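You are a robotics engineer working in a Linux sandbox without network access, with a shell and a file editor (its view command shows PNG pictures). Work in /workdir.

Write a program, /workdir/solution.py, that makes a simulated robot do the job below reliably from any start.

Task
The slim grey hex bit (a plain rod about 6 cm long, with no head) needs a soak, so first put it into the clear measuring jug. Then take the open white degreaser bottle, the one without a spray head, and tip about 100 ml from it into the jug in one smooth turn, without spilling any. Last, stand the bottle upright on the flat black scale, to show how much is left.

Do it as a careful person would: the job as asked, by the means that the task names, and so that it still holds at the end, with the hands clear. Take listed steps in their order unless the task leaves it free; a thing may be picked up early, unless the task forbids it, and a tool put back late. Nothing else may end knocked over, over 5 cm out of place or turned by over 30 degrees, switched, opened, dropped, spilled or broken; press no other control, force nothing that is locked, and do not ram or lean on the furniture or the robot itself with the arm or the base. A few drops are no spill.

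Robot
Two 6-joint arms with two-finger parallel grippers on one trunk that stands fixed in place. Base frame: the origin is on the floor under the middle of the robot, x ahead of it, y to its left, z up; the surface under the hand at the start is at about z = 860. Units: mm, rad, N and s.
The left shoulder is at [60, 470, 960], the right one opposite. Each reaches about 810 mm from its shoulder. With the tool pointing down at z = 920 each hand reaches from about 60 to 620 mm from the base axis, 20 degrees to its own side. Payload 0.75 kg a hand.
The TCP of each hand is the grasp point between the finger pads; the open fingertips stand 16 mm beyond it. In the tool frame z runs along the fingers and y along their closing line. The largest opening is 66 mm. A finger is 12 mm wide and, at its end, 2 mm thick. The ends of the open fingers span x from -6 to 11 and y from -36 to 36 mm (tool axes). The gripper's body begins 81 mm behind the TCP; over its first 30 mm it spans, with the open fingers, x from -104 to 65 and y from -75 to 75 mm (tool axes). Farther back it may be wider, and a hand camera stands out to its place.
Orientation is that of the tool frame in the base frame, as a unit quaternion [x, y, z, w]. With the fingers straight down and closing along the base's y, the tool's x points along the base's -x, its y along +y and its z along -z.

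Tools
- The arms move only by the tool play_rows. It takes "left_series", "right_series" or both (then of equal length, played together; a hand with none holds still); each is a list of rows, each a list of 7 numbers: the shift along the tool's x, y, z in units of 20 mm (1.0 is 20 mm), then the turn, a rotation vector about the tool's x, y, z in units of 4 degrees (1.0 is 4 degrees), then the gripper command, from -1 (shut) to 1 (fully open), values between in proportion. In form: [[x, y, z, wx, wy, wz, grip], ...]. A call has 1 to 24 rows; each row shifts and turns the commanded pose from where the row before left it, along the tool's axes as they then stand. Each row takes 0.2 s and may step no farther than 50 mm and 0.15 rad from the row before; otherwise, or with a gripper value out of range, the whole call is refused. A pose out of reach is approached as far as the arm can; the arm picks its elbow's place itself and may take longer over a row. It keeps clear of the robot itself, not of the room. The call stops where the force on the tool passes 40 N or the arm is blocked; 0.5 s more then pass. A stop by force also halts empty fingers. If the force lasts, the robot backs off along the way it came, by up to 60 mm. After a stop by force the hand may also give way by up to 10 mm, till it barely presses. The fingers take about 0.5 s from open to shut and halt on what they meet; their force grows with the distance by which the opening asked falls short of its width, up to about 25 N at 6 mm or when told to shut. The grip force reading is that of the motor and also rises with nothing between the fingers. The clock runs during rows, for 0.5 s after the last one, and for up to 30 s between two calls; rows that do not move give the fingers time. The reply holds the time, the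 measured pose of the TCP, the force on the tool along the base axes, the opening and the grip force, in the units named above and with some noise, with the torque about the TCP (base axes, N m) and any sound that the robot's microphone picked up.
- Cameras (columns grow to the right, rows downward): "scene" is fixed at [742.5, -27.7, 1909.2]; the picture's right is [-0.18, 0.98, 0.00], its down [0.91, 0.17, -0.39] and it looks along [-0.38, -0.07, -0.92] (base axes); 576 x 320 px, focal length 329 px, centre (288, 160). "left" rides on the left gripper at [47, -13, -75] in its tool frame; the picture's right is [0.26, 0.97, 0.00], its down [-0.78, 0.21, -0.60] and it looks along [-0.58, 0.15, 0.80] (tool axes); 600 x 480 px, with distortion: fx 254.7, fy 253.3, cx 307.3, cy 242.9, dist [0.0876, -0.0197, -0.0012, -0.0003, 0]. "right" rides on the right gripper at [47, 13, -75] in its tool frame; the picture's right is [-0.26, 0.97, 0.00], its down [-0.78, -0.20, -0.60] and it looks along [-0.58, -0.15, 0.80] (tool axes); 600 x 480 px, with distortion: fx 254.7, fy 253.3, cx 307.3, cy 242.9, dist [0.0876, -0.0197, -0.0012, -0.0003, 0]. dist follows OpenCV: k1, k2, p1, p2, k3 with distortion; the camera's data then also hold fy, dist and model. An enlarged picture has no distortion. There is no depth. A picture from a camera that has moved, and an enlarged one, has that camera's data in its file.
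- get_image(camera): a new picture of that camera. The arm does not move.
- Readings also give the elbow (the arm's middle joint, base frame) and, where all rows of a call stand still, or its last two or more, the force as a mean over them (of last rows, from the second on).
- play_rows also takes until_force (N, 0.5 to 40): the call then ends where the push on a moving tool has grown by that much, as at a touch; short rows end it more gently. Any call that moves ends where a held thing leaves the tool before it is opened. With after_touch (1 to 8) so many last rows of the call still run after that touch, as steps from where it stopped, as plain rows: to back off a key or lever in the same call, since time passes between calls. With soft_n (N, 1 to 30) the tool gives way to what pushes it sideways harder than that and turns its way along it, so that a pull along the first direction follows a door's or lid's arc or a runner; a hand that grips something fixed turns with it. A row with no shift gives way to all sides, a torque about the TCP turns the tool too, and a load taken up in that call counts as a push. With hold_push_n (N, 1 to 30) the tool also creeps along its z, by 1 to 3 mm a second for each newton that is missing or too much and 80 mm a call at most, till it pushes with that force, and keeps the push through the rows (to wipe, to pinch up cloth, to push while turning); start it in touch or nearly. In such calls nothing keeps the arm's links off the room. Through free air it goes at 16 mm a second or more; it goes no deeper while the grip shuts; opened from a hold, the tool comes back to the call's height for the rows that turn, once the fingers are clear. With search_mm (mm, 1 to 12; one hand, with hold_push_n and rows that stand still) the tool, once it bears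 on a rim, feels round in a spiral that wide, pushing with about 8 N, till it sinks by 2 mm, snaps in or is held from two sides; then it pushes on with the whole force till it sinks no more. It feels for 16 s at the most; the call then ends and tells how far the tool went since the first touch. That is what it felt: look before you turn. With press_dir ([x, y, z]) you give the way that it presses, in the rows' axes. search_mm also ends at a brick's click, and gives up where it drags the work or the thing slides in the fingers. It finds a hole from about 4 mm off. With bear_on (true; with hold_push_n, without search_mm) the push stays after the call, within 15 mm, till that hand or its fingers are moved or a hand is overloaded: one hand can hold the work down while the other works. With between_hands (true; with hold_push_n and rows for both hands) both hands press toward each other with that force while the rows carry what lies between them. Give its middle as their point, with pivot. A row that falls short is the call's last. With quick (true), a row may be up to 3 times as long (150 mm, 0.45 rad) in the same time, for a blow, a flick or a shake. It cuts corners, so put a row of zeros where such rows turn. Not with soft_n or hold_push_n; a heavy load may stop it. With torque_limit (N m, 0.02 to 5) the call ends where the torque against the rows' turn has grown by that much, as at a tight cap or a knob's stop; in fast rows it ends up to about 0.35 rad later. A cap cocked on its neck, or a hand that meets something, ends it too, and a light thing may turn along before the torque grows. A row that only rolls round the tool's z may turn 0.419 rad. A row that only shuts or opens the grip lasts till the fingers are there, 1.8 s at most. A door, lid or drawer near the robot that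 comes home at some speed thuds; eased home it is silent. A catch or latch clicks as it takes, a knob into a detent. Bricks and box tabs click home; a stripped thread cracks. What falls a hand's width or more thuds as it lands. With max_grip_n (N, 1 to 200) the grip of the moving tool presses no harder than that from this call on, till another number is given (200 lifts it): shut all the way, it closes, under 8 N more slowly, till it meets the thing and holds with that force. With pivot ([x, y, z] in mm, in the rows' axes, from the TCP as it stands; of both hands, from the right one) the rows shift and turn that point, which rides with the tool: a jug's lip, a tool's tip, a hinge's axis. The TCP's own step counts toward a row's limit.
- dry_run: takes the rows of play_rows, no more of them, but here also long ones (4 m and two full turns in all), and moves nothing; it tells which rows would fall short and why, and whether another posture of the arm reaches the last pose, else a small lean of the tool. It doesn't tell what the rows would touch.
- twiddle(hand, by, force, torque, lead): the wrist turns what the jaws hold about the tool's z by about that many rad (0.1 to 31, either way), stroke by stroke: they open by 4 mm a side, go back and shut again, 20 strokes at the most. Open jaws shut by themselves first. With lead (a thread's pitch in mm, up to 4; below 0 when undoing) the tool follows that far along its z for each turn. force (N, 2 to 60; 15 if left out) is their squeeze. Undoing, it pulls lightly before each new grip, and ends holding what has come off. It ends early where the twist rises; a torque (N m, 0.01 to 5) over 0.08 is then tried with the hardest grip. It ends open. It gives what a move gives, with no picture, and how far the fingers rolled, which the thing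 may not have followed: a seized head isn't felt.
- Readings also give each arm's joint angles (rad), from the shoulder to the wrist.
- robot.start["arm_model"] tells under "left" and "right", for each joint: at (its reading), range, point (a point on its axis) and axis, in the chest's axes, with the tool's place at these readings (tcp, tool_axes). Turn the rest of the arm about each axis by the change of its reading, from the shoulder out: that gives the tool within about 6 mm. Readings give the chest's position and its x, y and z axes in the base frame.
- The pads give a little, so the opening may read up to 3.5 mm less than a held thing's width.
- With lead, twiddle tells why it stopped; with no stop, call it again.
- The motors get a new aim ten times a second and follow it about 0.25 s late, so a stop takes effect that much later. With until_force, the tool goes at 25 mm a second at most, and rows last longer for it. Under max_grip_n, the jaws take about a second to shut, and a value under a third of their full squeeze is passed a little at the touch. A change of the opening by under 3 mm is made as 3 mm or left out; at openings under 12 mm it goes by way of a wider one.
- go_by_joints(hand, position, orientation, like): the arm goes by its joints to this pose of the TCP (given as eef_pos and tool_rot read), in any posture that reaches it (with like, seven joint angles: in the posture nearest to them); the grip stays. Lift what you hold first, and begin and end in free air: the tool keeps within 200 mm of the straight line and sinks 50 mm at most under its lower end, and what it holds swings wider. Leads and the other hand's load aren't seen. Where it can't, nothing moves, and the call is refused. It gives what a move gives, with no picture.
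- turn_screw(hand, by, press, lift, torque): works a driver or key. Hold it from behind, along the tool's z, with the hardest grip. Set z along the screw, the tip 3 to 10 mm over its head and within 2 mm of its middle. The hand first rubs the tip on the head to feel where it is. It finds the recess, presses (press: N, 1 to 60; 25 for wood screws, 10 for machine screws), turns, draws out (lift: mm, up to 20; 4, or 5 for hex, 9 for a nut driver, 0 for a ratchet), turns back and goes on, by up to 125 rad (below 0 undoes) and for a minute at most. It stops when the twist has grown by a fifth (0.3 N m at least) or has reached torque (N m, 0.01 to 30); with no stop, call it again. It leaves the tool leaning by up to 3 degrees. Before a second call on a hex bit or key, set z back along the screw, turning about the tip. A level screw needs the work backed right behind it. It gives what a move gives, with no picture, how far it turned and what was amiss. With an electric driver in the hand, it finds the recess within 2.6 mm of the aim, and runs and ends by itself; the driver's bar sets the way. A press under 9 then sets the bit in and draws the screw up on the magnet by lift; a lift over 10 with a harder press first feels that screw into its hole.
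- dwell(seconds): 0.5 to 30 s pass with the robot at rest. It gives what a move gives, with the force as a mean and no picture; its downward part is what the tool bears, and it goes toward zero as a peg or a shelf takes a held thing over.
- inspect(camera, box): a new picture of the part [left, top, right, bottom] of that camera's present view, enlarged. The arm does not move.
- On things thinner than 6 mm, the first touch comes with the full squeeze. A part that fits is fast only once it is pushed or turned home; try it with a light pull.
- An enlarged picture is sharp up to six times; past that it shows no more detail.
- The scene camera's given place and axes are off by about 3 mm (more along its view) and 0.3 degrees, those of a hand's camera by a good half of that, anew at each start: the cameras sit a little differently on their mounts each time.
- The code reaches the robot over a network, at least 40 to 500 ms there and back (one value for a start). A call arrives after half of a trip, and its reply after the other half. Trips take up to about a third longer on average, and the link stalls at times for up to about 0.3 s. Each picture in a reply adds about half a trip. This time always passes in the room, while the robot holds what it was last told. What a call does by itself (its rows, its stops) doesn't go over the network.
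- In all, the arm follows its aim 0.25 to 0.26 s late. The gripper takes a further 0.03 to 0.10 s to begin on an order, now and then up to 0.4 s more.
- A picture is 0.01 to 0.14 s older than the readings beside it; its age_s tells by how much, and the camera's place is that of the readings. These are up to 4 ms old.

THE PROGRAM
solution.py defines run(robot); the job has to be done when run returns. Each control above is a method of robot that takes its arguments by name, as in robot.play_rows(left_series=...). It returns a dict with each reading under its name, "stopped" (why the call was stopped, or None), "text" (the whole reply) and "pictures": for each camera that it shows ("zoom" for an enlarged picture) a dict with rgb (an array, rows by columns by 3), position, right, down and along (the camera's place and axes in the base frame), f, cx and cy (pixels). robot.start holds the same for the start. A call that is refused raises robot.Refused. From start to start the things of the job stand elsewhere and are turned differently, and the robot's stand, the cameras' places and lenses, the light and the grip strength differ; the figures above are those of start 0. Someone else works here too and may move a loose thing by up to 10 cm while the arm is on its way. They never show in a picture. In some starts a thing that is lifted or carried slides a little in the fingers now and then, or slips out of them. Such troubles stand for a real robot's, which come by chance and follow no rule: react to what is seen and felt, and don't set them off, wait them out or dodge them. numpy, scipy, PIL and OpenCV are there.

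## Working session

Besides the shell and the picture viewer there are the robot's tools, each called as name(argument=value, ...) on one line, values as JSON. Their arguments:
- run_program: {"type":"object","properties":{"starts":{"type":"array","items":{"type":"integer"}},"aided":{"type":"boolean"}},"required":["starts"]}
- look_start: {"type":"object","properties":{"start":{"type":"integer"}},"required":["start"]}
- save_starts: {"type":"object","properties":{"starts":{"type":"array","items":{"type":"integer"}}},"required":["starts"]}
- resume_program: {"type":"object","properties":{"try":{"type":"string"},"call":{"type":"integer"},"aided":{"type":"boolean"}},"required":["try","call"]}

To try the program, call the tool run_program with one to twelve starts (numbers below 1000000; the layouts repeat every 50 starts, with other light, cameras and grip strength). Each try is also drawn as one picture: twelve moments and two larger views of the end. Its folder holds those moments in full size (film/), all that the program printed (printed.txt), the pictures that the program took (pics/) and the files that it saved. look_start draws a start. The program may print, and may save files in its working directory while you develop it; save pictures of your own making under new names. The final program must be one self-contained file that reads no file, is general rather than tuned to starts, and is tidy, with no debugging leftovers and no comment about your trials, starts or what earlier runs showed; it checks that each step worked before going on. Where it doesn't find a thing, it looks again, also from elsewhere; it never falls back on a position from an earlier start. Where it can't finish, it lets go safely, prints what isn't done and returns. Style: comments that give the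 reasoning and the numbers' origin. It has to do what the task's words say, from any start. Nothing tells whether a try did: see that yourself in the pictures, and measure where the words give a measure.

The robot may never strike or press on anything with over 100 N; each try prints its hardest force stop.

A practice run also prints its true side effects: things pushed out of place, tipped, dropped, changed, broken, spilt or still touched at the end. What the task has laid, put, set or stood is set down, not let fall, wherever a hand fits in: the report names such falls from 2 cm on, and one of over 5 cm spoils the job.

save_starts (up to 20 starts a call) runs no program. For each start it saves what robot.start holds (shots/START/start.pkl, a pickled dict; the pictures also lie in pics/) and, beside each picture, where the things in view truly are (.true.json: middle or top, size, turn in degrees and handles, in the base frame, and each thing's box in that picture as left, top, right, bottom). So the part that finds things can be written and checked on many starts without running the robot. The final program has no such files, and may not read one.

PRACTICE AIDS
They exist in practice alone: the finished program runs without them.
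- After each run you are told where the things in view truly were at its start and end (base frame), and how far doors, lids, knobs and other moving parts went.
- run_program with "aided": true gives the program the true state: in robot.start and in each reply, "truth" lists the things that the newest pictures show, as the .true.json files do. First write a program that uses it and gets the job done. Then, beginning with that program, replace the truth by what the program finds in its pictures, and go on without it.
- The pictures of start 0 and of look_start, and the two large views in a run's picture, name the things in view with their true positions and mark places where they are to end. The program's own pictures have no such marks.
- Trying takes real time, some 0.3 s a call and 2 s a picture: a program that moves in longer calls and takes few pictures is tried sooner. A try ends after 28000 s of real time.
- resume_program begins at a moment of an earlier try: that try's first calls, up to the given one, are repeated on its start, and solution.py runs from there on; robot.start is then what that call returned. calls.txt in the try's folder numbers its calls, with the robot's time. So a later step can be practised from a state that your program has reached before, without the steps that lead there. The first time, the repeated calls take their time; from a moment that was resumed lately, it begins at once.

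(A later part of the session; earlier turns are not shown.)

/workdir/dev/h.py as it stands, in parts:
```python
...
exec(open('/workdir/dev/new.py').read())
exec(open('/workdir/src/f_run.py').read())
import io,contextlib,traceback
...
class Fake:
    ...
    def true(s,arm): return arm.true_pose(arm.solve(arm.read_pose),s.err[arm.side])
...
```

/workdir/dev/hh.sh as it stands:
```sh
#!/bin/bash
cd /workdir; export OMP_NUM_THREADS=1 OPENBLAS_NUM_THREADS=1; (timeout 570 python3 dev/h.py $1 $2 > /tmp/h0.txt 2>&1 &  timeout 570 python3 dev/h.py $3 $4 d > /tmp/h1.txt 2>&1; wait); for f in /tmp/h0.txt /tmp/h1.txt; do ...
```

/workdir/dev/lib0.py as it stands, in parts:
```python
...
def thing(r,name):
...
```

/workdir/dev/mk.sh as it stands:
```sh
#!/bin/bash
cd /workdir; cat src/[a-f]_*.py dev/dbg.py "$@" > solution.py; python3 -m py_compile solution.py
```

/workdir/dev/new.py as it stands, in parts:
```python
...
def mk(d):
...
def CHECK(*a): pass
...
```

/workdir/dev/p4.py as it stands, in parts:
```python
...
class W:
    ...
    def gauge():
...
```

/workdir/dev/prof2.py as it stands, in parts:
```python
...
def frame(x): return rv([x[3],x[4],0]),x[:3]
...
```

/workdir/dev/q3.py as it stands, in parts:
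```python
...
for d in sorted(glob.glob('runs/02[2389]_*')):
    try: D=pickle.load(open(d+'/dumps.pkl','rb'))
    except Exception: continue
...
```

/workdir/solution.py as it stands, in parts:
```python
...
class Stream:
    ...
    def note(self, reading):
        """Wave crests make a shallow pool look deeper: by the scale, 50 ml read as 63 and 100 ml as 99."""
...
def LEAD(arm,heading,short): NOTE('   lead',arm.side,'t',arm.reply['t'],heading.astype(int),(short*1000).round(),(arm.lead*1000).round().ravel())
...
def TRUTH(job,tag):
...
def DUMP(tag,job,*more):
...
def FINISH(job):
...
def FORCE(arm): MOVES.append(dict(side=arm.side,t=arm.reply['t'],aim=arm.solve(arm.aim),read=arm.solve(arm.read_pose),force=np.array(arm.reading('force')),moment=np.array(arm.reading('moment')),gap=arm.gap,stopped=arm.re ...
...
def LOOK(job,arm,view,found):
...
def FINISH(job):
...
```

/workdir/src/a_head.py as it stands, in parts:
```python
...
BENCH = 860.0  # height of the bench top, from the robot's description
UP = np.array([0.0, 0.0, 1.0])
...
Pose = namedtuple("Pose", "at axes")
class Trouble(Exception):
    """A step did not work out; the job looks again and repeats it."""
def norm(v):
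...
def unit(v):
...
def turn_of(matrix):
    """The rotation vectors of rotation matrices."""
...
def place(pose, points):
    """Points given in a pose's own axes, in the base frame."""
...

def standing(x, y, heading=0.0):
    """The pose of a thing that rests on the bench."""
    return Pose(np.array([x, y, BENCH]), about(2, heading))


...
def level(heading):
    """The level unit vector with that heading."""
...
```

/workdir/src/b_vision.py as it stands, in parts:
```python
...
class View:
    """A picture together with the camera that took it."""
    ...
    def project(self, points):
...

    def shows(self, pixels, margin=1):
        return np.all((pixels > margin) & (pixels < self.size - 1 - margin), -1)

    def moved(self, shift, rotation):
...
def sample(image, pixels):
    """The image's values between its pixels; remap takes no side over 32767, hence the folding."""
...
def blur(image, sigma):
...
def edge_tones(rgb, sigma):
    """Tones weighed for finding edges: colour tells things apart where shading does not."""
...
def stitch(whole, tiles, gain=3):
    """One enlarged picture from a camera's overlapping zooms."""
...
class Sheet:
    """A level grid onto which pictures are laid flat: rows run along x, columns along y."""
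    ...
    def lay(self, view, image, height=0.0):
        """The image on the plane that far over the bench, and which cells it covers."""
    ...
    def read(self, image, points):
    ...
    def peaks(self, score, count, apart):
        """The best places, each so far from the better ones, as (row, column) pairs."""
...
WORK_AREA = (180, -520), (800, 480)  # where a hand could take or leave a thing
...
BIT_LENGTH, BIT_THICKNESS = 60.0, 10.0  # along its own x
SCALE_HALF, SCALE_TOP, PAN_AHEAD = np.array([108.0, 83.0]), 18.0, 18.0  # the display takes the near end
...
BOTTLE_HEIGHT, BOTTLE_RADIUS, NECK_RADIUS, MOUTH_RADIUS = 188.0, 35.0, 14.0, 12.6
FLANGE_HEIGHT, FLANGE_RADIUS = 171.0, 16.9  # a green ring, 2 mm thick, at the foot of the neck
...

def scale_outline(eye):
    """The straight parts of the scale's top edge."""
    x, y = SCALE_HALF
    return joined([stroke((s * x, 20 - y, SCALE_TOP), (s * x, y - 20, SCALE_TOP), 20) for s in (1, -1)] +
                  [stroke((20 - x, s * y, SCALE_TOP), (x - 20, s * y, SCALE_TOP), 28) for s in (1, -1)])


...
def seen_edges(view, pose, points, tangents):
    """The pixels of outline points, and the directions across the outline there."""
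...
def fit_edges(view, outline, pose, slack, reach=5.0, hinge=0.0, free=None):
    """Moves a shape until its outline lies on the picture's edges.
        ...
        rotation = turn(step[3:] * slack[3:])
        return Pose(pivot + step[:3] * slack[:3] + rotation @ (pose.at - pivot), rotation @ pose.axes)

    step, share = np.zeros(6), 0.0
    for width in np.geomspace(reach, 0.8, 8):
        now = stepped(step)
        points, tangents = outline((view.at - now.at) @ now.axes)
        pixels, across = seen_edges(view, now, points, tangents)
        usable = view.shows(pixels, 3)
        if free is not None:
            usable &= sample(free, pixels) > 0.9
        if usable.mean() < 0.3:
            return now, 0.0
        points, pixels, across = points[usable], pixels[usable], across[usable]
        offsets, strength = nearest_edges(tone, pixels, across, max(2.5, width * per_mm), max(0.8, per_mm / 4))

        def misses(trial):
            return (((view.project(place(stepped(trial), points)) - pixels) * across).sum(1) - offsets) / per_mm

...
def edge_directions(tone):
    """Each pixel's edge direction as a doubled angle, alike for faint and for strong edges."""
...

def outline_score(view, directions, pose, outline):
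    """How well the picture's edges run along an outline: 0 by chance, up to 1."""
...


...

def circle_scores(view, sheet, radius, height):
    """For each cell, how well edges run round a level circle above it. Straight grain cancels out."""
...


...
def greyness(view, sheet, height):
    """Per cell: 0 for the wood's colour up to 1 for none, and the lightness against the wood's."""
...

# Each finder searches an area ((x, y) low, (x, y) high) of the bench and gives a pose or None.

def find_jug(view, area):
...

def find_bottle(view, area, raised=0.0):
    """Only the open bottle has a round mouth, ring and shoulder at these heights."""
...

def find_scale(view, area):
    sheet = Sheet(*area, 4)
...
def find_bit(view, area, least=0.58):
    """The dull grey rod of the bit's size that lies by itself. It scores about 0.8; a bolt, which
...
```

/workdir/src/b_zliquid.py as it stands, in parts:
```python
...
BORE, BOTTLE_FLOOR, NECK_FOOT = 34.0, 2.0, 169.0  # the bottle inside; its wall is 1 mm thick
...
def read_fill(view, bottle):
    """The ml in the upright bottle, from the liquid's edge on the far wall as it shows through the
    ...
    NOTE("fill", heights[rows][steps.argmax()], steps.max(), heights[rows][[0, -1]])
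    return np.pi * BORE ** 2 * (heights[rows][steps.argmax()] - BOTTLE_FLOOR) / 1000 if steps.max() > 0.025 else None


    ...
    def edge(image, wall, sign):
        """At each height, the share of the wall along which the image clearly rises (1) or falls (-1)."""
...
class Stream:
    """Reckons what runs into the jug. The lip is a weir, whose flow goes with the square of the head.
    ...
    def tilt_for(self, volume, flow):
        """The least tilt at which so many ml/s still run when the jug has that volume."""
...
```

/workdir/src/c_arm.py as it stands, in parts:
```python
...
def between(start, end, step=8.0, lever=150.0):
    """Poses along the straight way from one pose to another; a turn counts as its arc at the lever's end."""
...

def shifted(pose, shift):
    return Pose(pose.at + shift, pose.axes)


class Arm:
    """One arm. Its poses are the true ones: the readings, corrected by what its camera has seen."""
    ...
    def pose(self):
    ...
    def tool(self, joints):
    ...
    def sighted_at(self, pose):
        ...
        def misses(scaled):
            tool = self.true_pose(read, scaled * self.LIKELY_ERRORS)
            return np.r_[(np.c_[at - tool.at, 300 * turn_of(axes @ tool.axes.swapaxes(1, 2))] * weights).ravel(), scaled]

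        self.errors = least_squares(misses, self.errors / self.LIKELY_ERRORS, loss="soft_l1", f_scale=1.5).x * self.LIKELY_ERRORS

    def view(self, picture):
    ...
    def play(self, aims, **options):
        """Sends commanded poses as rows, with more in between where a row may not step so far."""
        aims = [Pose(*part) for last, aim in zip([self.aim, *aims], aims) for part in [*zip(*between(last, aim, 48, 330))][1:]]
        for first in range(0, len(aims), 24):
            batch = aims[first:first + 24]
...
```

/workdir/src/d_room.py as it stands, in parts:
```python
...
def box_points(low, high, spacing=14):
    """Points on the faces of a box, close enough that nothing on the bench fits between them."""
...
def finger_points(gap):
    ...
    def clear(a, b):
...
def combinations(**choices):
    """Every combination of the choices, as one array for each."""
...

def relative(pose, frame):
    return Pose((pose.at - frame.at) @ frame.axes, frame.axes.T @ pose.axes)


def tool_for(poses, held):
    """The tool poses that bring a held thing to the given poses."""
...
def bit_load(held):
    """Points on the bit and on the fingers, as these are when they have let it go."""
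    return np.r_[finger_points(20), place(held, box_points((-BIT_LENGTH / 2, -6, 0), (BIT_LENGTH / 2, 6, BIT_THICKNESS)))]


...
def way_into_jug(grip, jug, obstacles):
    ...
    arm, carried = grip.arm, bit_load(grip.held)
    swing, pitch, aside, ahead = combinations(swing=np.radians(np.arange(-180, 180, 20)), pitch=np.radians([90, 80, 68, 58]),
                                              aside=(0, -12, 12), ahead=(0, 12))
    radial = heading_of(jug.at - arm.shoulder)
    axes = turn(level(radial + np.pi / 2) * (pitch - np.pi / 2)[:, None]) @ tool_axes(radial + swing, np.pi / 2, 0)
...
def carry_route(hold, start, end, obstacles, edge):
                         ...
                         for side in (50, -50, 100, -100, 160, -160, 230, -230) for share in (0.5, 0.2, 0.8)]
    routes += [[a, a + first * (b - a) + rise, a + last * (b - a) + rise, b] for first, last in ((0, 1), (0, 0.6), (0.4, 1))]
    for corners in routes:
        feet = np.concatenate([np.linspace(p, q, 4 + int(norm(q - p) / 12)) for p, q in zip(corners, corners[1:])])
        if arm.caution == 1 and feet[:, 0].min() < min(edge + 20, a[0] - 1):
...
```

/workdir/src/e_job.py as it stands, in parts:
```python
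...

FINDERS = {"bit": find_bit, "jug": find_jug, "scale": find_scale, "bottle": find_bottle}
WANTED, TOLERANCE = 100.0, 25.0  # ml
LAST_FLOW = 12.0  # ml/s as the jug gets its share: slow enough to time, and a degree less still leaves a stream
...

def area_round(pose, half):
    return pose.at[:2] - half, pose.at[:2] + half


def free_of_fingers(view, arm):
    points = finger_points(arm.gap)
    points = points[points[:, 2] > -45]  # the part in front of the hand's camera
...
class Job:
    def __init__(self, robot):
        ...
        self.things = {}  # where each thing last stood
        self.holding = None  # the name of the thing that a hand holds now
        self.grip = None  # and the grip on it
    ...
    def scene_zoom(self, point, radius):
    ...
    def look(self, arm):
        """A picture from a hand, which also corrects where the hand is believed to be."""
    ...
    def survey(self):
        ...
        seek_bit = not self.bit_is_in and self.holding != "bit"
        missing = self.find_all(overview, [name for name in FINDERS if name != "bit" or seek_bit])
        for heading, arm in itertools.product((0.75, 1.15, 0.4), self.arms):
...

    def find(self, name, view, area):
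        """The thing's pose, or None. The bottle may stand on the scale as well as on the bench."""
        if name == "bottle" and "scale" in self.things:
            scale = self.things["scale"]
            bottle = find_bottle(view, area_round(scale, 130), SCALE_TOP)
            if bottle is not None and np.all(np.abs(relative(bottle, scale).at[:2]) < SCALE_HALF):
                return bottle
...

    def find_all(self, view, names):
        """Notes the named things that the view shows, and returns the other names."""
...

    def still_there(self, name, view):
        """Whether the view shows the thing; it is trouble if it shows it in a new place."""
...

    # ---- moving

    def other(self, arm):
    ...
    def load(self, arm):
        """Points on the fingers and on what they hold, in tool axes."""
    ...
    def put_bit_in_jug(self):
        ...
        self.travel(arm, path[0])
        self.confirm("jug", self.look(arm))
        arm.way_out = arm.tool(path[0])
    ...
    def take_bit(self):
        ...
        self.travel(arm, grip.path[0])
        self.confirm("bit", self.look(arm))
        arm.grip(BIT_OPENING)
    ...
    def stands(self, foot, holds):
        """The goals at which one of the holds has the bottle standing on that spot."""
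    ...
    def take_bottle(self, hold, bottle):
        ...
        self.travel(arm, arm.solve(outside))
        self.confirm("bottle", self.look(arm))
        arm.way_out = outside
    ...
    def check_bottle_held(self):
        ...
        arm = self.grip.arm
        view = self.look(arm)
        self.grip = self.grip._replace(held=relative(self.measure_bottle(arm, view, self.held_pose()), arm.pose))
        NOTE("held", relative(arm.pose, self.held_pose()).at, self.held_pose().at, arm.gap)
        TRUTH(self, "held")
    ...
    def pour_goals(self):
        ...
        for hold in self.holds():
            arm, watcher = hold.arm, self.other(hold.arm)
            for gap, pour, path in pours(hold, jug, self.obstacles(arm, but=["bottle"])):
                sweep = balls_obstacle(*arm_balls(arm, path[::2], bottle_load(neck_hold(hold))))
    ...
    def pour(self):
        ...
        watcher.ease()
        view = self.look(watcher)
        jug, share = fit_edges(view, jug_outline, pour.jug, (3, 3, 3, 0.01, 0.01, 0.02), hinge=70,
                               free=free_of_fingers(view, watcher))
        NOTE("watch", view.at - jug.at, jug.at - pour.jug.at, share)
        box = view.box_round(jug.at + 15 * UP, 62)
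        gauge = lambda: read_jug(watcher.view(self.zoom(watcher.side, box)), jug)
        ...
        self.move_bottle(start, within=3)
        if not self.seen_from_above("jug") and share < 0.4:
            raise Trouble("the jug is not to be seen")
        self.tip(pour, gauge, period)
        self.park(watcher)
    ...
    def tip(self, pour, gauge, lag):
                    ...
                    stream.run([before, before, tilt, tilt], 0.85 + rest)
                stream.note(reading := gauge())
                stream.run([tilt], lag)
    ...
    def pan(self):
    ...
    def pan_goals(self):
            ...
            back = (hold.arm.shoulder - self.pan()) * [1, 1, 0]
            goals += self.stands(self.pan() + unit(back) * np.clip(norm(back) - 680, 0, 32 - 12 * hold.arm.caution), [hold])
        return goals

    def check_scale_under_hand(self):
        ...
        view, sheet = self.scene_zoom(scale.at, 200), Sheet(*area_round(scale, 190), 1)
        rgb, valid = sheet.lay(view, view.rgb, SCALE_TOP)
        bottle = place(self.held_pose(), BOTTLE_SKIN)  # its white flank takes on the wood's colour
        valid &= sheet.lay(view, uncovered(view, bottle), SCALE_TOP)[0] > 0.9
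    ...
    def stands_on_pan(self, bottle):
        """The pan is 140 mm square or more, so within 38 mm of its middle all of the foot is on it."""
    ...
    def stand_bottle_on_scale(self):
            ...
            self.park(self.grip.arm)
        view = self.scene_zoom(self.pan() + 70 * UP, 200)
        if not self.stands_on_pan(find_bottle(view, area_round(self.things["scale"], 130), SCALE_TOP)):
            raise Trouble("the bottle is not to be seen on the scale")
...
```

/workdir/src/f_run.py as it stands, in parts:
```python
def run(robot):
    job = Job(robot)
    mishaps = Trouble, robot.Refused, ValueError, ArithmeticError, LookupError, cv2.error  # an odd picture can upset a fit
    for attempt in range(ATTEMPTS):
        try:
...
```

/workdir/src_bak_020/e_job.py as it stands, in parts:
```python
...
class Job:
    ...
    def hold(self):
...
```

```bash
cd /workdir; python3 - <<'EOF'
p='src/b_vision.py'; s=open(p).read()
old=s[s.index('def outline_score('):s.index('def circle_scores(')]
new='''def outline_score(view, directions, pose, outline, free=None):
    """How well the picture's edges run along the part of an outline that shows: 0 by chance, up to 1."""
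    pixels, across = seen_edges(view, pose, *outline((view.at - pose.at) @ pose.axes))
    doubled = np.stack([across[:, 0] ** 2 - across[:, 1] ** 2, 2 * across[:, 0] * across[:, 1]], 1)
    shown = view.shows(pixels, free=free)
    return np.mean((sample(directions, pixels) * doubled).sum(1) * shown) / max(shown.mean(), 0.5)


def shows_in_place(view, pose, outline, free=None):
    """Whether enough of a thing's outline shows within a few mm of where it should be."""
    fitted, share = fit_edges(view, outline, pose, (3, 3, 2, 0, 0, 0.03), reach=4, free=free)
    score = outline_score(view, edge_directions(edge_tones(view.rgb, 1.0)), fitted, outline, free)
    NOTE("in place", fitted.at - pose.at, share, score)
    return score > 0.33 and norm(fitted.at - pose.at) < 8


'''
s=s.replace(old,new)
s=s.replace('''    def shows(self, pixels, margin=1):
        return np.all((pixels > margin) & (pixels < self.size - 1 - margin), -1)
''','''    def shows(self, pixels, margin=1, free=None):
        """Which pixels lie in the picture; free, if given, is a mask of its uncovered part."""
        inside = np.all((pixels > margin) & (pixels < self.size - 1 - margin), -1)
        return inside if free is None else inside & (sample(free, pixels) > 0.9)
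''')
s=s.replace('''        usable = view.shows(pixels, 3)
        if free is not None:
            usable &= sample(free, pixels) > 0.9
''','''        usable = view.shows(pixels, 3, free)
''')
old=s[s.index('def find_bottle('):s.index('def find_scale(')]
new='''def bottle_guesses(view, area, raised):
    """Only the open bottle has a round mouth, ring and shoulder at these heights over its foot."""
    sheet = Sheet(*area, 1)
    grey, lightness = greyness(view, sheet, raised + 150)
    circles = (MOUTH_RADIUS + 0.4, BOTTLE_HEIGHT), (FLANGE_RADIUS, FLANGE_HEIGHT), (BOTTLE_RADIUS - 0.3, 130)
    score = blur(grey * (lightness > -0.35), 14)
    score += sum(circle_scores(view, sheet, radius, raised + height) for radius, height in circles) / 2
    guesses = [shifted(standing(*sheet.xy[cell]), raised * UP) for cell in sheet.peaks(score, 3, 40)]
    return [guess for guess in guesses if view.shows(view.project(guess.at + 150 * UP), 20)]


def find_bottle(view, area, scale=None):
    """If the scale's pose is given, the bottle may stand on that as well as on the bench."""
    guesses = bottle_guesses(view, area, 0.0)
    if scale is not None:
        guesses = [guess for guess in guesses + bottle_guesses(view, area_round(scale, 130), SCALE_TOP)
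                   if np.all(np.abs(relative(guess, scale).at[:2]) < SCALE_HALF) == (guess.at[2] > BENCH)]
    fits = [fit_edges(view, bottle_outline, guess, (5, 5, 0, 0, 0, 0), reach=3, hinge=150)[0] for guess in guesses]
    directions = edge_directions(edge_tones(view.rgb, 1.0))
    scores = [outline_score(view, directions, fit, bottle_outline) for fit in fits]
    NOTE("bottle", fits[np.argmax(scores)].at if fits else 0, scores)
    return fits[np.argmax(scores)] if max(scores, default=0) > 0.58 else None


'''
s=s.replace(old,new)
s=s.replace('''# Each finder searches an area ((x, y) low, (x, y) high) of the bench and gives a pose or None.
''','''def area_round(pose, half):
    return pose.at[:2] - half, pose.at[:2] + half


# Each finder searches an area ((x, y) low, (x, y) high) of the bench and gives a pose or None.
''')
open(p,'w').write(s)

p='src/d_room.py'; s=open(p).read()
rel='''def relative(pose, frame):
    return Pose((pose.at - frame.at) @ frame.axes, frame.axes.T @ pose.axes)


'''
s=s.replace(rel,''); open(p,'w').write(s)
p='src/c_arm.py'; s=open(p).read()
sh='''def shifted(pose, shift):
    return Pose(pose.at + shift, pose.axes)


'''
s=s.replace(sh,''); open(p,'w').write(s)
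p='src/a_head.py'; s=open(p).read()
s=s.replace('def standing(',rel+sh+'def standing('); open(p,'w').write(s)

p='src/e_job.py'; s=open(p).read()
s=s.replace('''def area_round(pose, half):
    return pose.at[:2] - half, pose.at[:2] + half


''','')
s=s.replace('''FINDERS = {"bit": find_bit, "jug": find_jug, "scale": find_scale, "bottle": find_bottle}
''','''OUTLINES = {"jug": jug_outline, "bottle": bottle_outline}
''')
s=s.replace('''[name for name in FINDERS if name != "bit" or seek_bit])''','''["bit"] * seek_bit + ["jug", "scale", "bottle"])''')
old=s[s.index('    def find(self, name'):s.index('    def find_all(')]
new='''    def find(self, name, view, area):
        if name == "bottle":
            return find_bottle(view, area, self.things.get("scale"))
        return {"bit": find_bit, "jug": find_jug, "scale": find_scale}[name](view, area)

'''
s=s.replace(old,new)
old=s[s.index('    def still_there('):s.index('    # ---- moving')]
new='''    def still_there(self, name, view, free=None):
        """Whether the view shows the thing; it is trouble if it shows it in a new place."""
        known = self.things[name]
        CHECK(name, view, known)
        if name == "bit":
            seen = find_bit(view, area_round(known, 60), least=0.45)  # in its old place, less proof will do
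        else:
            seen = known if shows_in_place(view, known, OUTLINES[name], free) else None
        seen = seen or self.find(name, view, area_round(known, 170))
        if seen is not None and norm((seen.at - known.at)[:2]) > 10:
            self.things[name] = seen
            raise Trouble(f"the {name} is no longer where it was")
        return seen is not None

    def seen_from_above(self, name):
        return self.still_there(name, self.scene_zoom(self.things[name].at + 70 * UP, 200))

    def check_tall_things(self, but=None):
        for name in OUTLINES:
            if name not in (but, self.holding):
                self.seen_from_above(name)

    def confirm(self, name, arm):
        """The hand's look just before it closes in on a thing. That has to be seen, and the tall
        things unmoved. If it is missed twice in a place where the survey finds it, the hand hides it."""
        view = self.look(arm)
        self.check_tall_things(but=name)
        if not (self.still_there(name, view, free_of_fingers(view, arm)) or self.seen_from_above(name)):
            before, self.last_miss = self.last_miss, self.things[name].at
            if norm(self.last_miss - before) > 5:
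                raise Trouble(f"the {name} is not to be seen")
        return view

'''
s=s.replace(old,new)
s=s.replace('''        self.holding = None  # the name of''','''        self.last_miss = np.zeros(3)  # where a hand last looked for one of them in vain
        self.holding = None  # the name of''')
s=s.replace('self.confirm("jug", self.look(arm))','self.confirm("jug", arm)').replace('self.confirm("bit", self.look(arm))','self.confirm("bit", arm)').replace('self.confirm("bottle", self.look(arm))','self.confirm("bottle", arm)')
s=s.replace('''                view = self.look(arm)
                self.confirm("bottle", view)
''','''                view = self.confirm("bottle", arm)
''')
s=s.replace('''        view = self.scene_zoom(self.pan() + 70 * UP, 200)
        if not self.stands_on_pan(find_bottle(view, area_round(self.things["scale"], 130), SCALE_TOP)):''','''        view = self.scene_zoom(self.pan() + 70 * UP, 200)
        if not self.stands_on_pan(self.find("bottle", view, area_round(self.things["scale"], 200))):''')
s=s.replace('''        rgb, valid = sheet.lay(view, view.rgb, SCALE_TOP)
        bottle = place(''','''        rgb, valid = sheet.lay(view, view.rgb, SCALE_TOP)
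        bottle = place(''')
open(p,'w').write(s)
EOF
cat > dev/q6.py <<'EOF'
exec(open('/workdir/dev/new.py').read())
import re,os
L=[]
def NOTE(*a): L.append(a)
def truth(n,name):
    T=json.load(open(f'shots/{n}/pics/000_scene.true.json')); T=T if isinstance(T,list) else T['things']
    t=[q for q in T if q['name']==name]; return np.array(t[0].get('centre') or t[0]['top'])[:2] if t else None
def test(tag,v,n,area=WORK_AREA,c=None,scale=None):
    c=truth(n,'degreaser bottle') if c is None else c
    if c is None: return
    scale=scale or standing(*(truth(n,'kitchen scale pan')-[18,0]))
    b=find_bottle(v,area,scale); sc=sorted(list(L[-1][2])+[0,0])[::-1]; ok=np.ndim(L[-1][1]) and norm(L[-1][1][:2]-c)<32
    R.append((tag,ok,sc[0],sc[1],L[-1][1]))
def show(name):
    print(name,len(R),'true',np.round(sorted(r[2] for r in R if r[1])[:8],2),'false',np.round(sorted([r[3] if r[1] else r[2] for r in R])[-8:],2),[(r[0],round(r[2],2)) for r in R if not r[1]])
R=[]
for k,o in pickle.load(open('dev/overviews.pkl','rb')).items():
    test(k,mk(o) if isinstance(o,dict) else mk(o[0]),int(k.split('start')[1])%50)
show('overviews'); R=[]
for d in sorted(glob.glob('runs/02[1289]_*')):
    fs=sorted(glob.glob(d+'/pics/*zoom*.png'))
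    if len(fs)<2: continue
    n=int(d.split('start')[1])%50; c=truth(n,'kitchen scale pan'); test(d,View(load(fs[-2][:-4])),n,(c-200,c+200),c)
show('on scale'); print({r[4][2].round() for r in R}); R=[]
for d,i,name,vd,p in pickle.load(open('dev/checks.pkl','rb')):
    if name=='bottle' and vd['lens'] is not None: test(d,mk(vd),int(d.split('start')[1])%50,area_round(Pose(*p),170))
show('hand'); R=[]
for s in sorted(os.listdir('shots'),key=int)[::2]:
    st=pickle.load(open(f'shots/{s}/start.pkl','rb')); test(s,stitch(View(st['pictures']['scene']),[]),int(s))
show('coarse shots')
EOF
time python3 dev/q6.py
```

```text
overviews 21 true [0.87 0.87 0.87 0.88 0.89 0.9  0.9  0.91] false [0.4  0.4  0.4  0.45 0.48 0.5  0.53 0.53] []
on scale 26 true [0.84 0.85 0.85 0.85 0.86 0.86 0.87 0.87] false [0.49 0.51 0.51 0.51 0.52 0.54 0.62 0.65] []
{np.float64(878.0)}
hand 45 true [0.53 0.69 0.69 0.69 0.69 0.7  0.7  0.72] false [0.14 0.15 0.16 0.17 0.18 0.19 0.29 0.34] []
coarse shots 50 true [0.55 0.68 0.68 0.68 0.68 0.69 0.69 0.69] false [0.46 0.46 0.47 0.47 0.49 0.49 0.53 0.55] []
real	1m20.759s
user	1m18.536s
sys	0m2.255s
```

```bash
cd /workdir; sed -i 's/if max(scores, default=0) > 0.58 else None/if max(scores, default=0) > 0.65 else None/' src/b_vision.py; cat > dev/q7.py <<'EOF'
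import re,glob,sys,pickle,numpy as np
np.set_printoptions(precision=2,suppress=True,linewidth=200)
logs={f.split('/')[1]:open(f).read() for pat in sys.argv[1:] for f in glob.glob(f'runs/{pat}*/log.txt')}
def col(rx,fn=float): return sorted((fn(m),d[4:]) for d,l in logs.items() for m in re.findall(rx,l,re.M))
print('bottle fit',col(r'^bottle fit .*\[([^]]*)\]$',lambda m:max(map(float,m.split())))[:8])
print('bared',col(r'^scale bared (\S+)')[::-1][:12])
print('watch',col(r'^watch .* (\S+)$')[:6])
print('mount',col(r'^mount .* (\S+)$')[:6])
print('fill',col(r'^fill \S+ (\S+)')[:6], 'level',sorted({x[0] for x in col(r'^fill (\S+)')}))
print('not located',[(d,l.count('NOT LOCATED')) for d,l in logs.items() if 'NOT LOCATED' in l])
print('floor',[(d[4:],min(map(float,re.findall(r'^gauge \S+ (\S+)',l,re.M)[-4:] or [9]))) for d,l in logs.items()])
S=[];F=[]
for d in logs:
    try: M,K=pickle.load(open(f'runs/{d}/moves.pkl','rb'))
    except Exception: continue
    S+=[(round(float(k['score']),2),d[4:],k['holding']) for k in K]; F+=[(round(float(np.linalg.norm(m['force']))),d[4:],m['t']) for m in M]
print('locate',sorted(S,key=lambda s:s[0])[:8],len(S)); print('force',sorted(F)[::-1][:8])
EOF
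python3 dev/q7.py 022 028 029
```

```text
bottle fit [(0.91, 'start160'), (0.92, 'start1066'), (0.92, 'start150'), (0.92, 'start412'), (0.94, 'start1014'), (0.94, 'start164'), (0.94, 'start412'), (0.94, 'start412')]
bared [(6475.0, 'start412'), (5166.0, 'start1014'), (3971.0, 'start305'), (2787.0, 'start1066'), (1655.0, 'start811'), (291.0, 'start999913'), (11.0, 'start811'), (8.0, 'start555505'), (0.0, 'start9008'), (0.0, 'start70002'), (0.0, 'start424212'), (0.0, 'start412')]
watch [(0.34, 'start2'), (0.35, 'start218'), (0.35, 'start252'), (0.36, 'start424212'), (0.36, 'start999913'), (0.38, 'start811')]
mount [(0.77, 'start252'), (0.79, 'start811'), (0.93, 'start9008'), (0.96, 'start123451'), (0.98, 'start160'), (0.98, 'start2')]
fill [(0.04, 'start811'), (0.05, 'start150'), (0.05, 'start252'), (0.05, 'start305'), (0.05, 'start555505'), (0.05, 'start70002')] level [40.0, 64.5, 65.0, 65.5, 66.0]
not located [('022_start70002', 3), ('022_start999913', 2), ('022_start811', 9), ('022_start424212', 4), ('022_start9008', 3), ('022_start123451', 2), ('022_start310010', 10), ('022_start555505', 5), ('028_start160', 1), ('028_start252', 1), ('028_start2', 2), ('028_start164', 1), ('028_start267', 2), ('029_start1014', 2), ('029_start412', 1), ('029_start305', 5)]
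floor [('start70002', 0.76), ('start999913', 0.84), ('start811', 0.77), ('start424212', 0.76), ('start9008', 0.68), ('start123451', 0.66), ('start310010', 0.83), ('start555505', 0.72), ('start218', 0.74), ('start160', 0.79), ('start150', 0.68), ('start252', 0.69), ('start103', 0.79), ('start2', 0.63), ('start164', 0.77), ('start267', 0.69), ('start1014', 0.82), ('start412', 0.81), ('start305', 0.7), ('start1066', 0.8)]
locate [(0.02, 'start811', 'bottle'), (0.02, 'start1014', 'bottle'), (0.03, 'start9008', 'bottle'), (0.03, 'start1014', 'bottle'), (0.03, 'start305', 'bottle'), (0.03, 'start305', 'bottle'), (0.04, 'start811', 'bottle'), (0.04, 'start811', 'bottle')] 516
force [(31, 'start1066', 109.6), (30, 'start218', 84.3), (29, 'start9008', 58.8), (29, 'start1066', 99.3), (28, 'start999913', 260.3), (28, 'start310010', 245.4), (28, 'start123451', 64.2), (28, 'start1066', 111.3)]
```

```bash
cd /workdir; cat > dev/q8.py <<'EOF'
exec(open('/workdir/dev/new.py').read())
def NOTE(*a): pass
rng=np.random.default_rng(0); R=[]
for d in sorted(glob.glob('runs/02[289]_*')):
    D=pickle.load(open(d+'/dumps.pkl','rb'))
    for x in D:
        if x[0]=='empty':
            p=Pose(*x[2][0]); v=mk(x[2][1]); dirs=edge_directions(edge_tones(v.rgb,1.0)); row=[]
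            for sh in(0,15,25,50,90):
                f,s=fit_edges(v,jug_outline,shifted(p,sh*level(rng.uniform(0,7))),(3,3,3,.01,.01,.02),hinge=70); row+=[s,outline_score(v,dirs,f,jug_outline)]
            print(d[9:].ljust(12),np.round(row,2))
EOF
python3 dev/q8.py; grep -h -A14 "^watch" runs/02[89]*/log.txt | grep -E "^(in place|jug)" | awk '{print $NF}' | tr '\n' ' '
```

```text
start123451  [0.48 0.49 0.38 0.24 0.38 0.22 0.27 0.11 0.24 0.05]
start310010  [0.42 0.52 0.2  0.2  0.28 0.21 0.2  0.05 0.16 0.07]
start310010  [0.47 0.59 0.22 0.19 0.22 0.1  0.34 0.21 0.19 0.11]
start424212  [0.42 0.55 0.33 0.19 0.31 0.18 0.21 0.13 0.16 0.02]
start424212  [0.37 0.48 0.28 0.33 0.29 0.22 0.25 0.09 0.19 0.1 ]
start555505  [0.54 0.52 0.34 0.33 0.28 0.21 0.22 0.21 0.17 0.13]
start555505  [0.52 0.53 0.36 0.34 0.35 0.28 0.22 0.2  0.22 0.24]
start70002   [ 0.46  0.47  0.24  0.18  0.25  0.04  0.19 -0.04  0.24  0.03]
start811     [0.56 0.39 0.47 0.24 0.4  0.24 0.41 0.11 0.36 0.09]
start811     [0.38 0.41 0.3  0.17 0.23 0.07 0.24 0.07 0.22 0.01]
start9008    [0.45 0.52 0.31 0.3  0.25 0.17 0.24 0.14 0.12 0.04]
start999913  [ 0.41  0.43  0.22  0.17  0.17  0.03  0.25  0.24  0.17 -0.05]
start999913  [0.45 0.43 0.38 0.42 0.22 0.07 0.28 0.15 0.19 0.12]
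start103     [0.52 0.62 0.41 0.45 0.25 0.18 0.16 0.16 0.17 0.09]
start150     [ 0.49  0.43  0.4   0.31  0.46  0.23  0.24  0.03  0.36 -0.  ]
start160     [ 0.55  0.54  0.36  0.28  0.36  0.14  0.26  0.14  0.22 -0.05]
start160     [ 0.48  0.5   0.31  0.1   0.32  0.08  0.27  0.1   0.26 -0.04]
start164     [0.44 0.52 0.37 0.4  0.35 0.17 0.34 0.14 0.27 0.17]
start2       [ 0.46  0.5   0.32  0.2   0.27  0.09  0.19 -0.04  0.27 -0.  ]
start218     [ 0.4   0.42  0.19  0.08  0.15  0.04  0.18 -0.11  0.13 -0.12]
start252     [ 0.36  0.24  0.3   0.05  0.26  0.05  0.25 -0.04  0.3   0.05]
start267     [ 0.45  0.44  0.23  0.13  0.21 -0.    0.2   0.    0.22 -0.09]
start1014    [ 0.47  0.53  0.29  0.24  0.38  0.4   0.29  0.13  0.25 -0.01]
start1066    [ 0.44  0.36  0.28  0.03  0.32  0.09  0.26 -0.02  0.33 -0.14]
start305     [ 0.45  0.43  0.24  0.18  0.24  0.07  0.22  0.1   0.18 -0.02]
start412     [0.43 0.37 0.28 0.21 0.22 0.06 0.31 0.16 0.2  0.05]
0.66 0.63 0.79 0.68 0.75 0.64 
```

```bash
cd /workdir; python3 - <<'EOF'
p='src/e_job.py'; s=open(p).read()
old=s[s.index('    def confirm(self, name, arm):'):s.index('    # ---- moving')]
new='''    def require(self, name, seen):
        """No hand closes in on a thing unseen, unless it was missed there before and the survey
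        found it in that very place: then the hand merely hides it."""
        if not seen:
            before, self.last_miss = self.last_miss, self.things[name].at
            if norm(self.last_miss - before) > 5:
                raise Trouble(f"the {name} is not to be seen")

    def confirm(self, name, arm):
        """The hand's last look before it closes in on a thing; that and the tall things must be unmoved."""
        view = self.look(arm)
        self.check_tall_things(but=name)
        self.require(name, self.still_there(name, view, free_of_fingers(view, arm)) or self.seen_from_above(name))
        return view

'''
s=s.replace(old,new)
s=s.replace('''        view = self.look(watcher)
        jug, share = fit_edges(view, jug_outline, pour.jug, (3, 3, 3, 0.01, 0.01, 0.02), hinge=70,
                               free=free_of_fingers(view, watcher))
        NOTE("watch", view.at - jug.at, jug.at - pour.jug.at, share)
''','''        view = self.look(watcher)
        free = free_of_fingers(view, watcher)
        jug, _ = fit_edges(view, jug_outline, pour.jug, (3, 3, 3, 0.01, 0.01, 0.02), hinge=70, free=free)
        NOTE("watch", view.at - jug.at, jug.at - pour.jug.at, _)
''')
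s=s.replace('''        if not self.seen_from_above("jug") and share < 0.4:
            raise Trouble("the jug is not to be seen")
''','''        self.require("jug", self.seen_from_above("jug") or shows_in_place(view, pour.jug, jug_outline, free))
''')
open(p,'w').write(s)
EOF
cat > dev/final.py <<'EOF'
# builds the clean solution.py from src
import ast,glob,re,sys
s=''.join(open(f).read() for f in sorted(glob.glob('/workdir/src/[a-f]_*.py')))
L=s.split('\n'); drop=set()
for n in ast.walk(ast.parse(s)):
    if isinstance(n,ast.Expr) and isinstance(n.value,ast.Call) and getattr(n.value.func,'id','') in'NOTE LEAD TRUTH DUMP CHECK FINISH FORCE LOOK'.split():
        drop|=set(range(n.lineno-1,n.end_lineno))
s='\n'.join(l for i,l in enumerate(L) if i not in drop and not l.endswith('# DEV'))
s=s.replace('stream.note(reading := gauge())','stream.note(gauge())')
s=re.sub(r'\n+(# -{10,})',r'\n\n\n\1',s).rstrip('\n')+'\n'
compile(s,'solution.py','exec'); open(sys.argv[1] if len(sys.argv)>1 else '/workdir/solution.py','w').write(s)
for i,l in enumerate(s.split('\n')):
    if len(l)>120: print(i+1,len(l),l.strip()[:60])
T=ast.parse(s); used={n.id for n in ast.walk(T) if isinstance(n,ast.Name) and isinstance(n.ctx,ast.Load)}|{n.attr for n in ast.walk(T) if isinstance(n,ast.Attribute) and isinstance(n.ctx,ast.Load)}
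print('unused',{n.name for n in ast.walk(T) if isinstance(n,(ast.FunctionDef,ast.ClassDef))}-used|{n.id for n in ast.walk(T) if isinstance(n,ast.Name) and isinstance(n.ctx,ast.Store)}-used|{n.attr for n in ast.walk(T) if isinstance(n,ast.Attribute) and isinstance(n.ctx,ast.Store)}-used|{(a.asname or a.name) for n in ast.walk(T) if isinstance(n,(ast.Import,ast.ImportFrom)) for a in n.names}-used)
for f in ast.walk(T):
    if isinstance(f,ast.FunctionDef):
        loads={n.id for n in ast.walk(f) if isinstance(n,ast.Name) and isinstance(n.ctx,ast.Load)}
        un=({n.id for n in ast.walk(f) if isinstance(n,ast.Name) and isinstance(n.ctx,ast.Store)}|{a.arg for a in f.args.args})-loads-{'_','self'}
        if un: print('  unused in',f.name,un)
print(s.count('\n'),'lines')
EOF
python3 dev/final.py /tmp/final.py; python3 -m pyflakes --version 2>&1 | head -1
```

```text
851 121 return np.r_[(np.c_[at - tool.at, 300 * turn_of(axes @ tool.
853 129 self.errors = least_squares(misses, self.errors / self.LIKEL
863 127 aims = [Pose(*part) for last, aim in zip([self.aim, *aims], 
1120 122 return np.r_[finger_points(20), place(held, box_points((-BIT
1153 125 swing, pitch, aside, ahead = combinations(swing=np.radians(n
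1235 125 routes += [[a, a + first * (b - a) + rise, a + last * (b - a
1911 124 goals += self.stands(self.pan() + unit(back) * np.clip(norm(
1943 123 mishaps = Trouble, robot.Refused, ValueError, ArithmeticErro
unused {'__init__', '_'}
  unused in scale_outline {'eye'}
  unused in shows_in_place {'share'}
  unused in pour {'arm'}
1957 lines
python3.13: No module named pyflakes
```

```bash
cd /workdir; python3 - <<'EOF'
def sub(p,*pairs):
    s=open(p).read()
    for a,b in pairs:
        assert a in s,a
        s=s.replace(a,b)
    open(p,'w').write(s)
sub('src/c_arm.py',
('''            return np.r_[(np.c_[at - tool.at, 300 * turn_of(axes @ tool.axes.swapaxes(1, 2))] * weights).ravel(), scaled]

        self.errors = least_squares(misses, self.errors / self.LIKELY_ERRORS, loss="soft_l1", f_scale=1.5).x * self.LIKELY_ERRORS
''','''            off = np.c_[at - tool.at, 300 * turn_of(axes @ tool.axes.swapaxes(1, 2))]
            return np.r_[(off * weights).ravel(), scaled]

        fit = least_squares(misses, self.errors / self.LIKELY_ERRORS, loss="soft_l1", f_scale=1.5)
        self.errors = fit.x * self.LIKELY_ERRORS
'''),
('''        aims = [Pose(*part) for last, aim in zip([self.aim, *aims], aims) for part in [*zip(*between(last, aim, 48, 330))][1:]]
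''','''        legs = [between(last, aim, step=48, lever=330) for last, aim in zip([self.aim, *aims], aims)]
        aims = [Pose(at, axes) for leg in legs for at, axes in zip(leg.at[1:], leg.axes[1:])]
'''),
('''"""Sends commanded poses as rows, with more in between where a row may not step so far."""''',
 '''"""Sends commanded poses as rows, with more in between where they lie over 50 mm or 0.15 rad apart."""'''))
sub('src/d_room.py',
('''    return np.r_[finger_points(20), place(held, box_points((-BIT_LENGTH / 2, -6, 0), (BIT_LENGTH / 2, 6, BIT_THICKNESS)))]
''','''    skin = box_points((-BIT_LENGTH / 2, -6, 0), (BIT_LENGTH / 2, 6, BIT_THICKNESS))
    return np.r_[finger_points(20), place(held, skin)]
'''),
('''    swing, pitch, aside, ahead = combinations(swing=np.radians(np.arange(-180, 180, 20)), pitch=np.radians([90, 80, 68, 58]),
                                              aside=(0, -12, 12), ahead=(0, 12))
''','''    swing, pitch, aside, ahead = combinations(
        swing=np.radians(np.arange(-180, 180, 20)), pitch=np.radians([90, 80, 68, 58]),
        aside=(0, -12, 12), ahead=(0, 12))
'''),
('''    routes += [[a, a + first * (b - a) + rise, a + last * (b - a) + rise, b] for first, last in ((0, 1), (0, 0.6), (0.4, 1))]
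''','''    routes += [[a, a + first * (b - a) + rise, a + last * (b - a) + rise, b]
               for first, last in ((0, 1), (0, 0.6), (0.4, 1))]
'''))
sub('src/e_job.py',
('''            goals += self.stands(self.pan() + unit(back) * np.clip(norm(back) - 680, 0, 32 - 12 * hold.arm.caution), [hold])
''','''            nearer = np.clip(norm(back) - 680, 0, 32 - 12 * hold.arm.caution)
            goals += self.stands(self.pan() + nearer * unit(back), [hold])
'''),
('''        arm, watcher = hold.arm, self.other(hold.arm)
        NOTE("pour", arm.side,''','''        watcher = self.other(hold.arm)
        NOTE("pour", hold.arm.side,'''))
sub('src/b_vision.py',
('''    fitted, share = fit_edges(view, outline, pose, (3, 3, 2''','''    fitted, _ = fit_edges(view, outline, pose, (3, 3, 2'''),
('NOTE("in place", fitted.at - pose.at, share, score)','NOTE("in place", fitted.at - pose.at, _, score)'),
('''def scale_outline(eye):
    """The straight parts of the scale's top edge."""''','''def scale_outline(eye):
    """The straight parts of the scale's top edge, which all show from any eye above it."""'''))
sub('src/f_run.py',
('''    mishaps = Trouble, robot.Refused, ValueError, ArithmeticError, LookupError, cv2.error  # an odd picture can upset a fit
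''','''    # An odd picture can upset a fit, and that too is a reason to look again rather than to give up.
    mishaps = Trouble, robot.Refused, ValueError, ArithmeticError, LookupError, cv2.error
'''))
EOF
python3 dev/final.py /tmp/final.py
cat > dev/q9.py <<'EOF'
exec(open('/workdir/dev/new.py').read())
L=[]
def NOTE(*a): pass
_r=rise
def rise(p,h):
    o=_r(p,h); L.append(o); return o
ims=[]
for d in sorted(glob.glob('runs/02[1289]_*')):
    D=pickle.load(open(d+'/dumps.pkl','rb'))
    for x in D:
        if x[0]=='fill':
            L.clear(); f=read_fill(mk(x[1]),Pose(*x[2][0]))
            if L:
                s=L[-1]; k=s.argmax(); print(d[9:].ljust(12),f and round(f),len(s),'peak %.3f'%s[k],'dry %.3f'%s[:max(k-16,1)].max(),'wet %.3f'%s[min(k+16,len(s)-1):].max(),end=' || ' if len(ims)%2==0 else '\n'); ims.append(0)
EOF
python3 dev/q9.py
```

```text
unused {'_', '__init__'}
  unused in scale_outline {'eye'}
1965 lines
start0       231 194 peak 0.046 dry 0.001 wet 0.016 || start19      229 208 peak 0.062 dry 0.001 wet 0.015
start4       229 192 peak 0.051 dry 0.011 wet 0.017 || start53      229 200 peak 0.054 dry 0.006 wet 0.016
start6       231 196 peak 0.056 dry 0.001 wet 0.016 || start9       231 200 peak 0.048 dry 0.004 wet 0.023
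start123451  229 202 peak 0.059 dry 0.006 wet 0.012 || start310010  231 168 peak 0.064 dry 0.002 wet 0.006
start424212  229 194 peak 0.056 dry 0.003 wet 0.015 || start555505  231 185 peak 0.052 dry 0.004 wet 0.012
start70002   231 182 peak 0.050 dry 0.003 wet 0.009 || start811     231 202 peak 0.042 dry 0.002 wet 0.012
start9008    227 196 peak 0.054 dry 0.006 wet 0.011 || start999913  229 176 peak 0.050 dry 0.000 wet 0.010
start103     229 204 peak 0.064 dry 0.004 wet 0.011 || start150     229 200 peak 0.054 dry 0.002 wet 0.016
start160     231 196 peak 0.059 dry 0.004 wet 0.018 || start160     138 201 peak 0.074 dry 0.045 wet 0.009
start164     229 186 peak 0.061 dry 0.003 wet 0.011 || start2       229 208 peak 0.062 dry 0.003 wet 0.006
start218     231 207 peak 0.061 dry 0.002 wet 0.013 || start252     229 186 peak 0.052 dry 0.012 wet 0.013
start267     232 209 peak 0.060 dry 0.000 wet 0.009 || start1014    229 197 peak 0.059 dry 0.003 wet 0.008
start1066    231 202 peak 0.056 dry 0.004 wet 0.026 || start305     231 202 peak 0.051 dry 0.006 wet 0.011
start412     229 195 peak 0.055 dry 0.008 wet 0.011 || 
```

```bash
cd /workdir; python3 - <<'EOF'
p='src/b_zliquid.py'; s=open(p).read()
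a='''    return np.pi * BORE ** 2 * (heights[rows][steps.argmax()] - BOTTLE_FLOOR) / 1000 if steps.max() > 0.025 else None
'''
b='''    if steps.max() < 0.033:  # the liquid's edge makes a step of about 0.055, shading up to half of that
        return None
    return np.pi * BORE ** 2 * (heights[rows][steps.argmax()] - BOTTLE_FLOOR) / 1000
'''
assert a in s; open(p,'w').write(s.replace(a,b))
EOF
cat > dev/x32.py <<'EOF'

# dev only: a much steeper pour, as a nearly empty bottle would need
WANTED=200.; TOLERANCE=80.
def _note(self,reading):
    if reading: self.misses+=(reading-(self.volumes+np.maximum(27-.28*self.volumes,0)))**np.arange(3)[:,None]
Stream.note=_note
EOF
sed -i 's/^for n in.check_tall_things confirm/Job.confirm=lambda s,n,a:s.look(a); shows_in_place=lambda *a:True\nfor n in'"'"'check_tall_things/' dev/h.py; bash dev/hh.sh 0 20 200 210; bash dev/mk.sh dev/x32.py; python3 - <<'EOF'
exec(open('/workdir/dev/new.py').read())
for f in(115,130,160,230,300,400,460): print(f,np.degrees(Stream(f,0).tilt_for(100,12)).round(1),np.degrees(Stream(f,0).tilt_for(0,.01)).round(1))
EOF
```

```text
/tmp/h0.txt 20 0
18 OK  6s t254 bit[356 -50] jug[424  88] bot[ 473 -148] -92 r-25 POUR r-25 POUR l-18p {}  1 ['the bottle has slid in the fingers']
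/tmp/h1.txt 10 0
115 106.6 91.6
130 102.8 90.7
160 99.0 89.1
230 94.5 85.5
300 90.7 82.0
400 85.7 76.6
460 82.6 71.5
```

run_program(starts=[1117,2015], aided=true)

```text
start 1117: the program ran to its end; ended at 198 s after 139 calls; force stops 0; side effects: none; picture: runs/030_start1117/film.png
truly, at the start (base frame, mm): long hex bit middle [356.0, 0.0, 865.0], turned -90.0 degrees; jug top [312.0, 198.0, 864.0], turned -54.0 degrees; degreaser bottle middle [446.0, -83.0, 954.0], turned 81.0 degrees; measuring jug middle [321.0, 186.0, 932.0], turned -54.0 degrees; kitchen scale pan top [638.0, 100.0, 878.0], turned -90.0 degrees; brake lever screw middle [523.0, 369.0, 881.0], turned to 0.0 degrees (shut -720.0, open 760.0); brake lever middle [538.0, 373.0, 868.0], turned -165.0 degrees; paint brush middle [555.0, -510.0, 868.0], turned -86.0 degrees; stem bolt middle [599.0, 483.0, 905.0], turned to 0.0 degrees (shut -720.0, open 760.0); brake lever arm middle [524.0, 307.0, 867.0], turned to -0.0 degrees (shut 0.0, open 32.0); handlebar stem middle [586.0, 544.0, 880.0], turned -78.0 degrees; grease tin middle [585.0, -310.0, 871.0], turned -90.0 degrees; rag drawer middle [441.0, -460.0, 734.0], slid to 0.0 (shut 0.0, open 340.0)
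truly, at the end (base frame, mm): jug top [312.0, 198.0, 864.0], turned -54.0 degrees; degreaser bottle middle [642.0, 102.0, 972.0], turned 114.0 degrees; measuring jug middle [321.0, 186.0, 932.0], turned -54.0 degrees; brake lever middle [538.0, 373.0, 868.0], turned -165.0 degrees; paint brush middle [555.0, -510.0, 868.0], turned -86.0 degrees; brake lever arm middle [524.0, 307.0, 867.0], turned to -0.0 degrees (shut 0.0, open 32.0); handlebar stem middle [586.0, 544.0, 880.0], turned -78.0 degrees; grease tin middle [585.0, -310.0, 871.0], turned -90.0 degrees
truly, parts that move: brake lever screw turns from -720 (shut) to 760 (open) degrees: 0 at the start, 0 to 0 on the way, 0 at the end; stem bolt turns from -720 (shut) to 760 (open) degrees: 0 at the start, 0 to 0 on the way, 0 at the end; brake lever arm turns from 0 (shut) to 32 (open) degrees: -0 at the start, -0 to -0 on the way, -0 at the end; rag drawer slides from 0 (shut) to 340 (open) mm: 0 at the start, 0 to 0 on the way, 0 at the end; kitchen scale tare button slides from 0 (shut) to 2 (open) mm: -0 at the start, -0 to -0 on the way, -0 at the end; rack clamp bolt turns from -720 (shut) to 760 (open) degrees: 0 at the start, 0 to 0 on the way, 0 at the end; rear lamp button slides from 0 (shut) to 2 (open) mm: -0 at the start, -0 to -0 on the way, -0 at the end; front lamp button slides from 0 (shut) to 2 (open) mm: -0 at the start, -0 to -0 on the way, -0 at the end
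Done, with 203 ml in the jug.

start 2015: the program ran to its end; ended at 381 s after 281 calls; force stops 0; side effects: none; picture: runs/030_start2015/film.png
truly, at the start (base frame, mm): long hex bit middle [306.0, -50.0, 865.0], turned -90.0 degrees; jug top [310.0, 136.0, 864.0], turned -35.0 degrees; degreaser bottle middle [378.0, -212.0, 954.0], turned 19.0 degrees; measuring jug middle [322.0, 128.0, 932.0], turned -35.0 degrees; kitchen scale pan top [588.0, 50.0, 878.0], turned -90.0 degrees; stem bolt middle [549.0, 433.0, 905.0], turned to 0.0 degrees (shut -720.0, open 760.0); handlebar stem middle [536.0, 494.0, 880.0], turned -78.0 degrees; paint brush middle [505.0, -560.0, 868.0], turned -86.0 degrees; brake lever middle [488.0, 323.0, 868.0], turned -165.0 degrees; grease tin middle [535.0, -360.0, 871.0], turned -90.0 degrees; brake lever arm middle [474.0, 257.0, 867.0], turned to -0.0 degrees (shut 0.0, open 32.0); spare crank arm middle [621.0, 464.0, 870.0], turned -96.0 degrees; sponge middle [300.0, 800.0, 876.0]; crank bolt middle [629.0, 545.0, 880.0], turned to 0.0 degrees (shut -720.0, open 760.0); spare seat post middle [588.0, -654.0, 874.0], turned -90.0 degrees; sanding block middle [550.0, -240.0, 875.0], turned 0.0 degrees
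truly, at the end (base frame, mm): long hex bit middle [368.0, 76.0, 869.0], turned 38.0 degrees; jug top [377.0, 65.0, 864.0], turned -34.0 degrees; degreaser bottle middle [574.0, 33.0, 972.0], turned 18.0 degrees; measuring jug middle [389.0, 57.0, 932.0], turned -34.0 degrees; kitchen scale pan top [588.0, 50.0, 878.0], turned -90.0 degrees; handlebar stem middle [536.0, 494.0, 880.0], turned -78.0 degrees; paint brush middle [505.0, -560.0, 868.0], turned -86.0 degrees; brake lever middle [488.0, 323.0, 868.0], turned -165.0 degrees; grease tin middle [535.0, -360.0, 871.0], turned -90.0 degrees; brake lever arm middle [474.0, 257.0, 867.0], turned to -0.0 degrees (shut 0.0, open 32.0); spare crank arm middle [621.0, 464.0, 870.0], turned -96.0 degrees; sponge middle [300.0, 800.0, 876.0]; spare seat post middle [588.0, -654.0, 874.0], turned -90.0 degrees; greasy sprocket middle [540.0, 700.0, 863.0], turned -90.0 degrees; sanding block middle [550.0, -240.0, 875.0], turned 0.0 degrees
truly, parts that move: stem bolt turns from -720 (shut) to 760 (open) degrees: 0 at the start, 0 to 0 on the way, 0 at the end; brake lever arm turns from 0 (shut) to 32 (open) degrees: -0 at the start, -0 to -0 on the way, -0 at the end; crank bolt turns from -720 (shut) to 760 (open) degrees: 0 at the start, 0 to 0 on the way, 0 at the end; brake lever screw turns from -720 (shut) to 760 (open) degrees: 0 at the start, 0 to 0 on the way, 0 at the end; kitchen scale tare button slides from 0 (shut) to 2 (open) mm: -0 at the start, -0 to -0 on the way, -0 at the end; rack clamp bolt turns from -720 (shut) to 760 (open) degrees: 0 at the start, 0 to 0 on the way, 0 at the end; rear lamp button slides from 0 (shut) to 2 (open) mm: -0 at the start, -0 to -0 on the way, -0 at the end;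 front lamp button slides from 0 (shut) to 2 (open) mm: -0 at the start, -0 to -0 on the way, -0 at the end
Attempt 1: the jug is no longer where it was
Attempt 2: the right hand was stopped: stopped in row 9 (right hand): the held thing left the tool; the commanded pose is now the measured one
Attempt 3: the right hand was stopped: stopped in row 7 (right hand): the held thing left the tool; the commanded pose is now the measured one
Done, with 201 ml in the jug.
```

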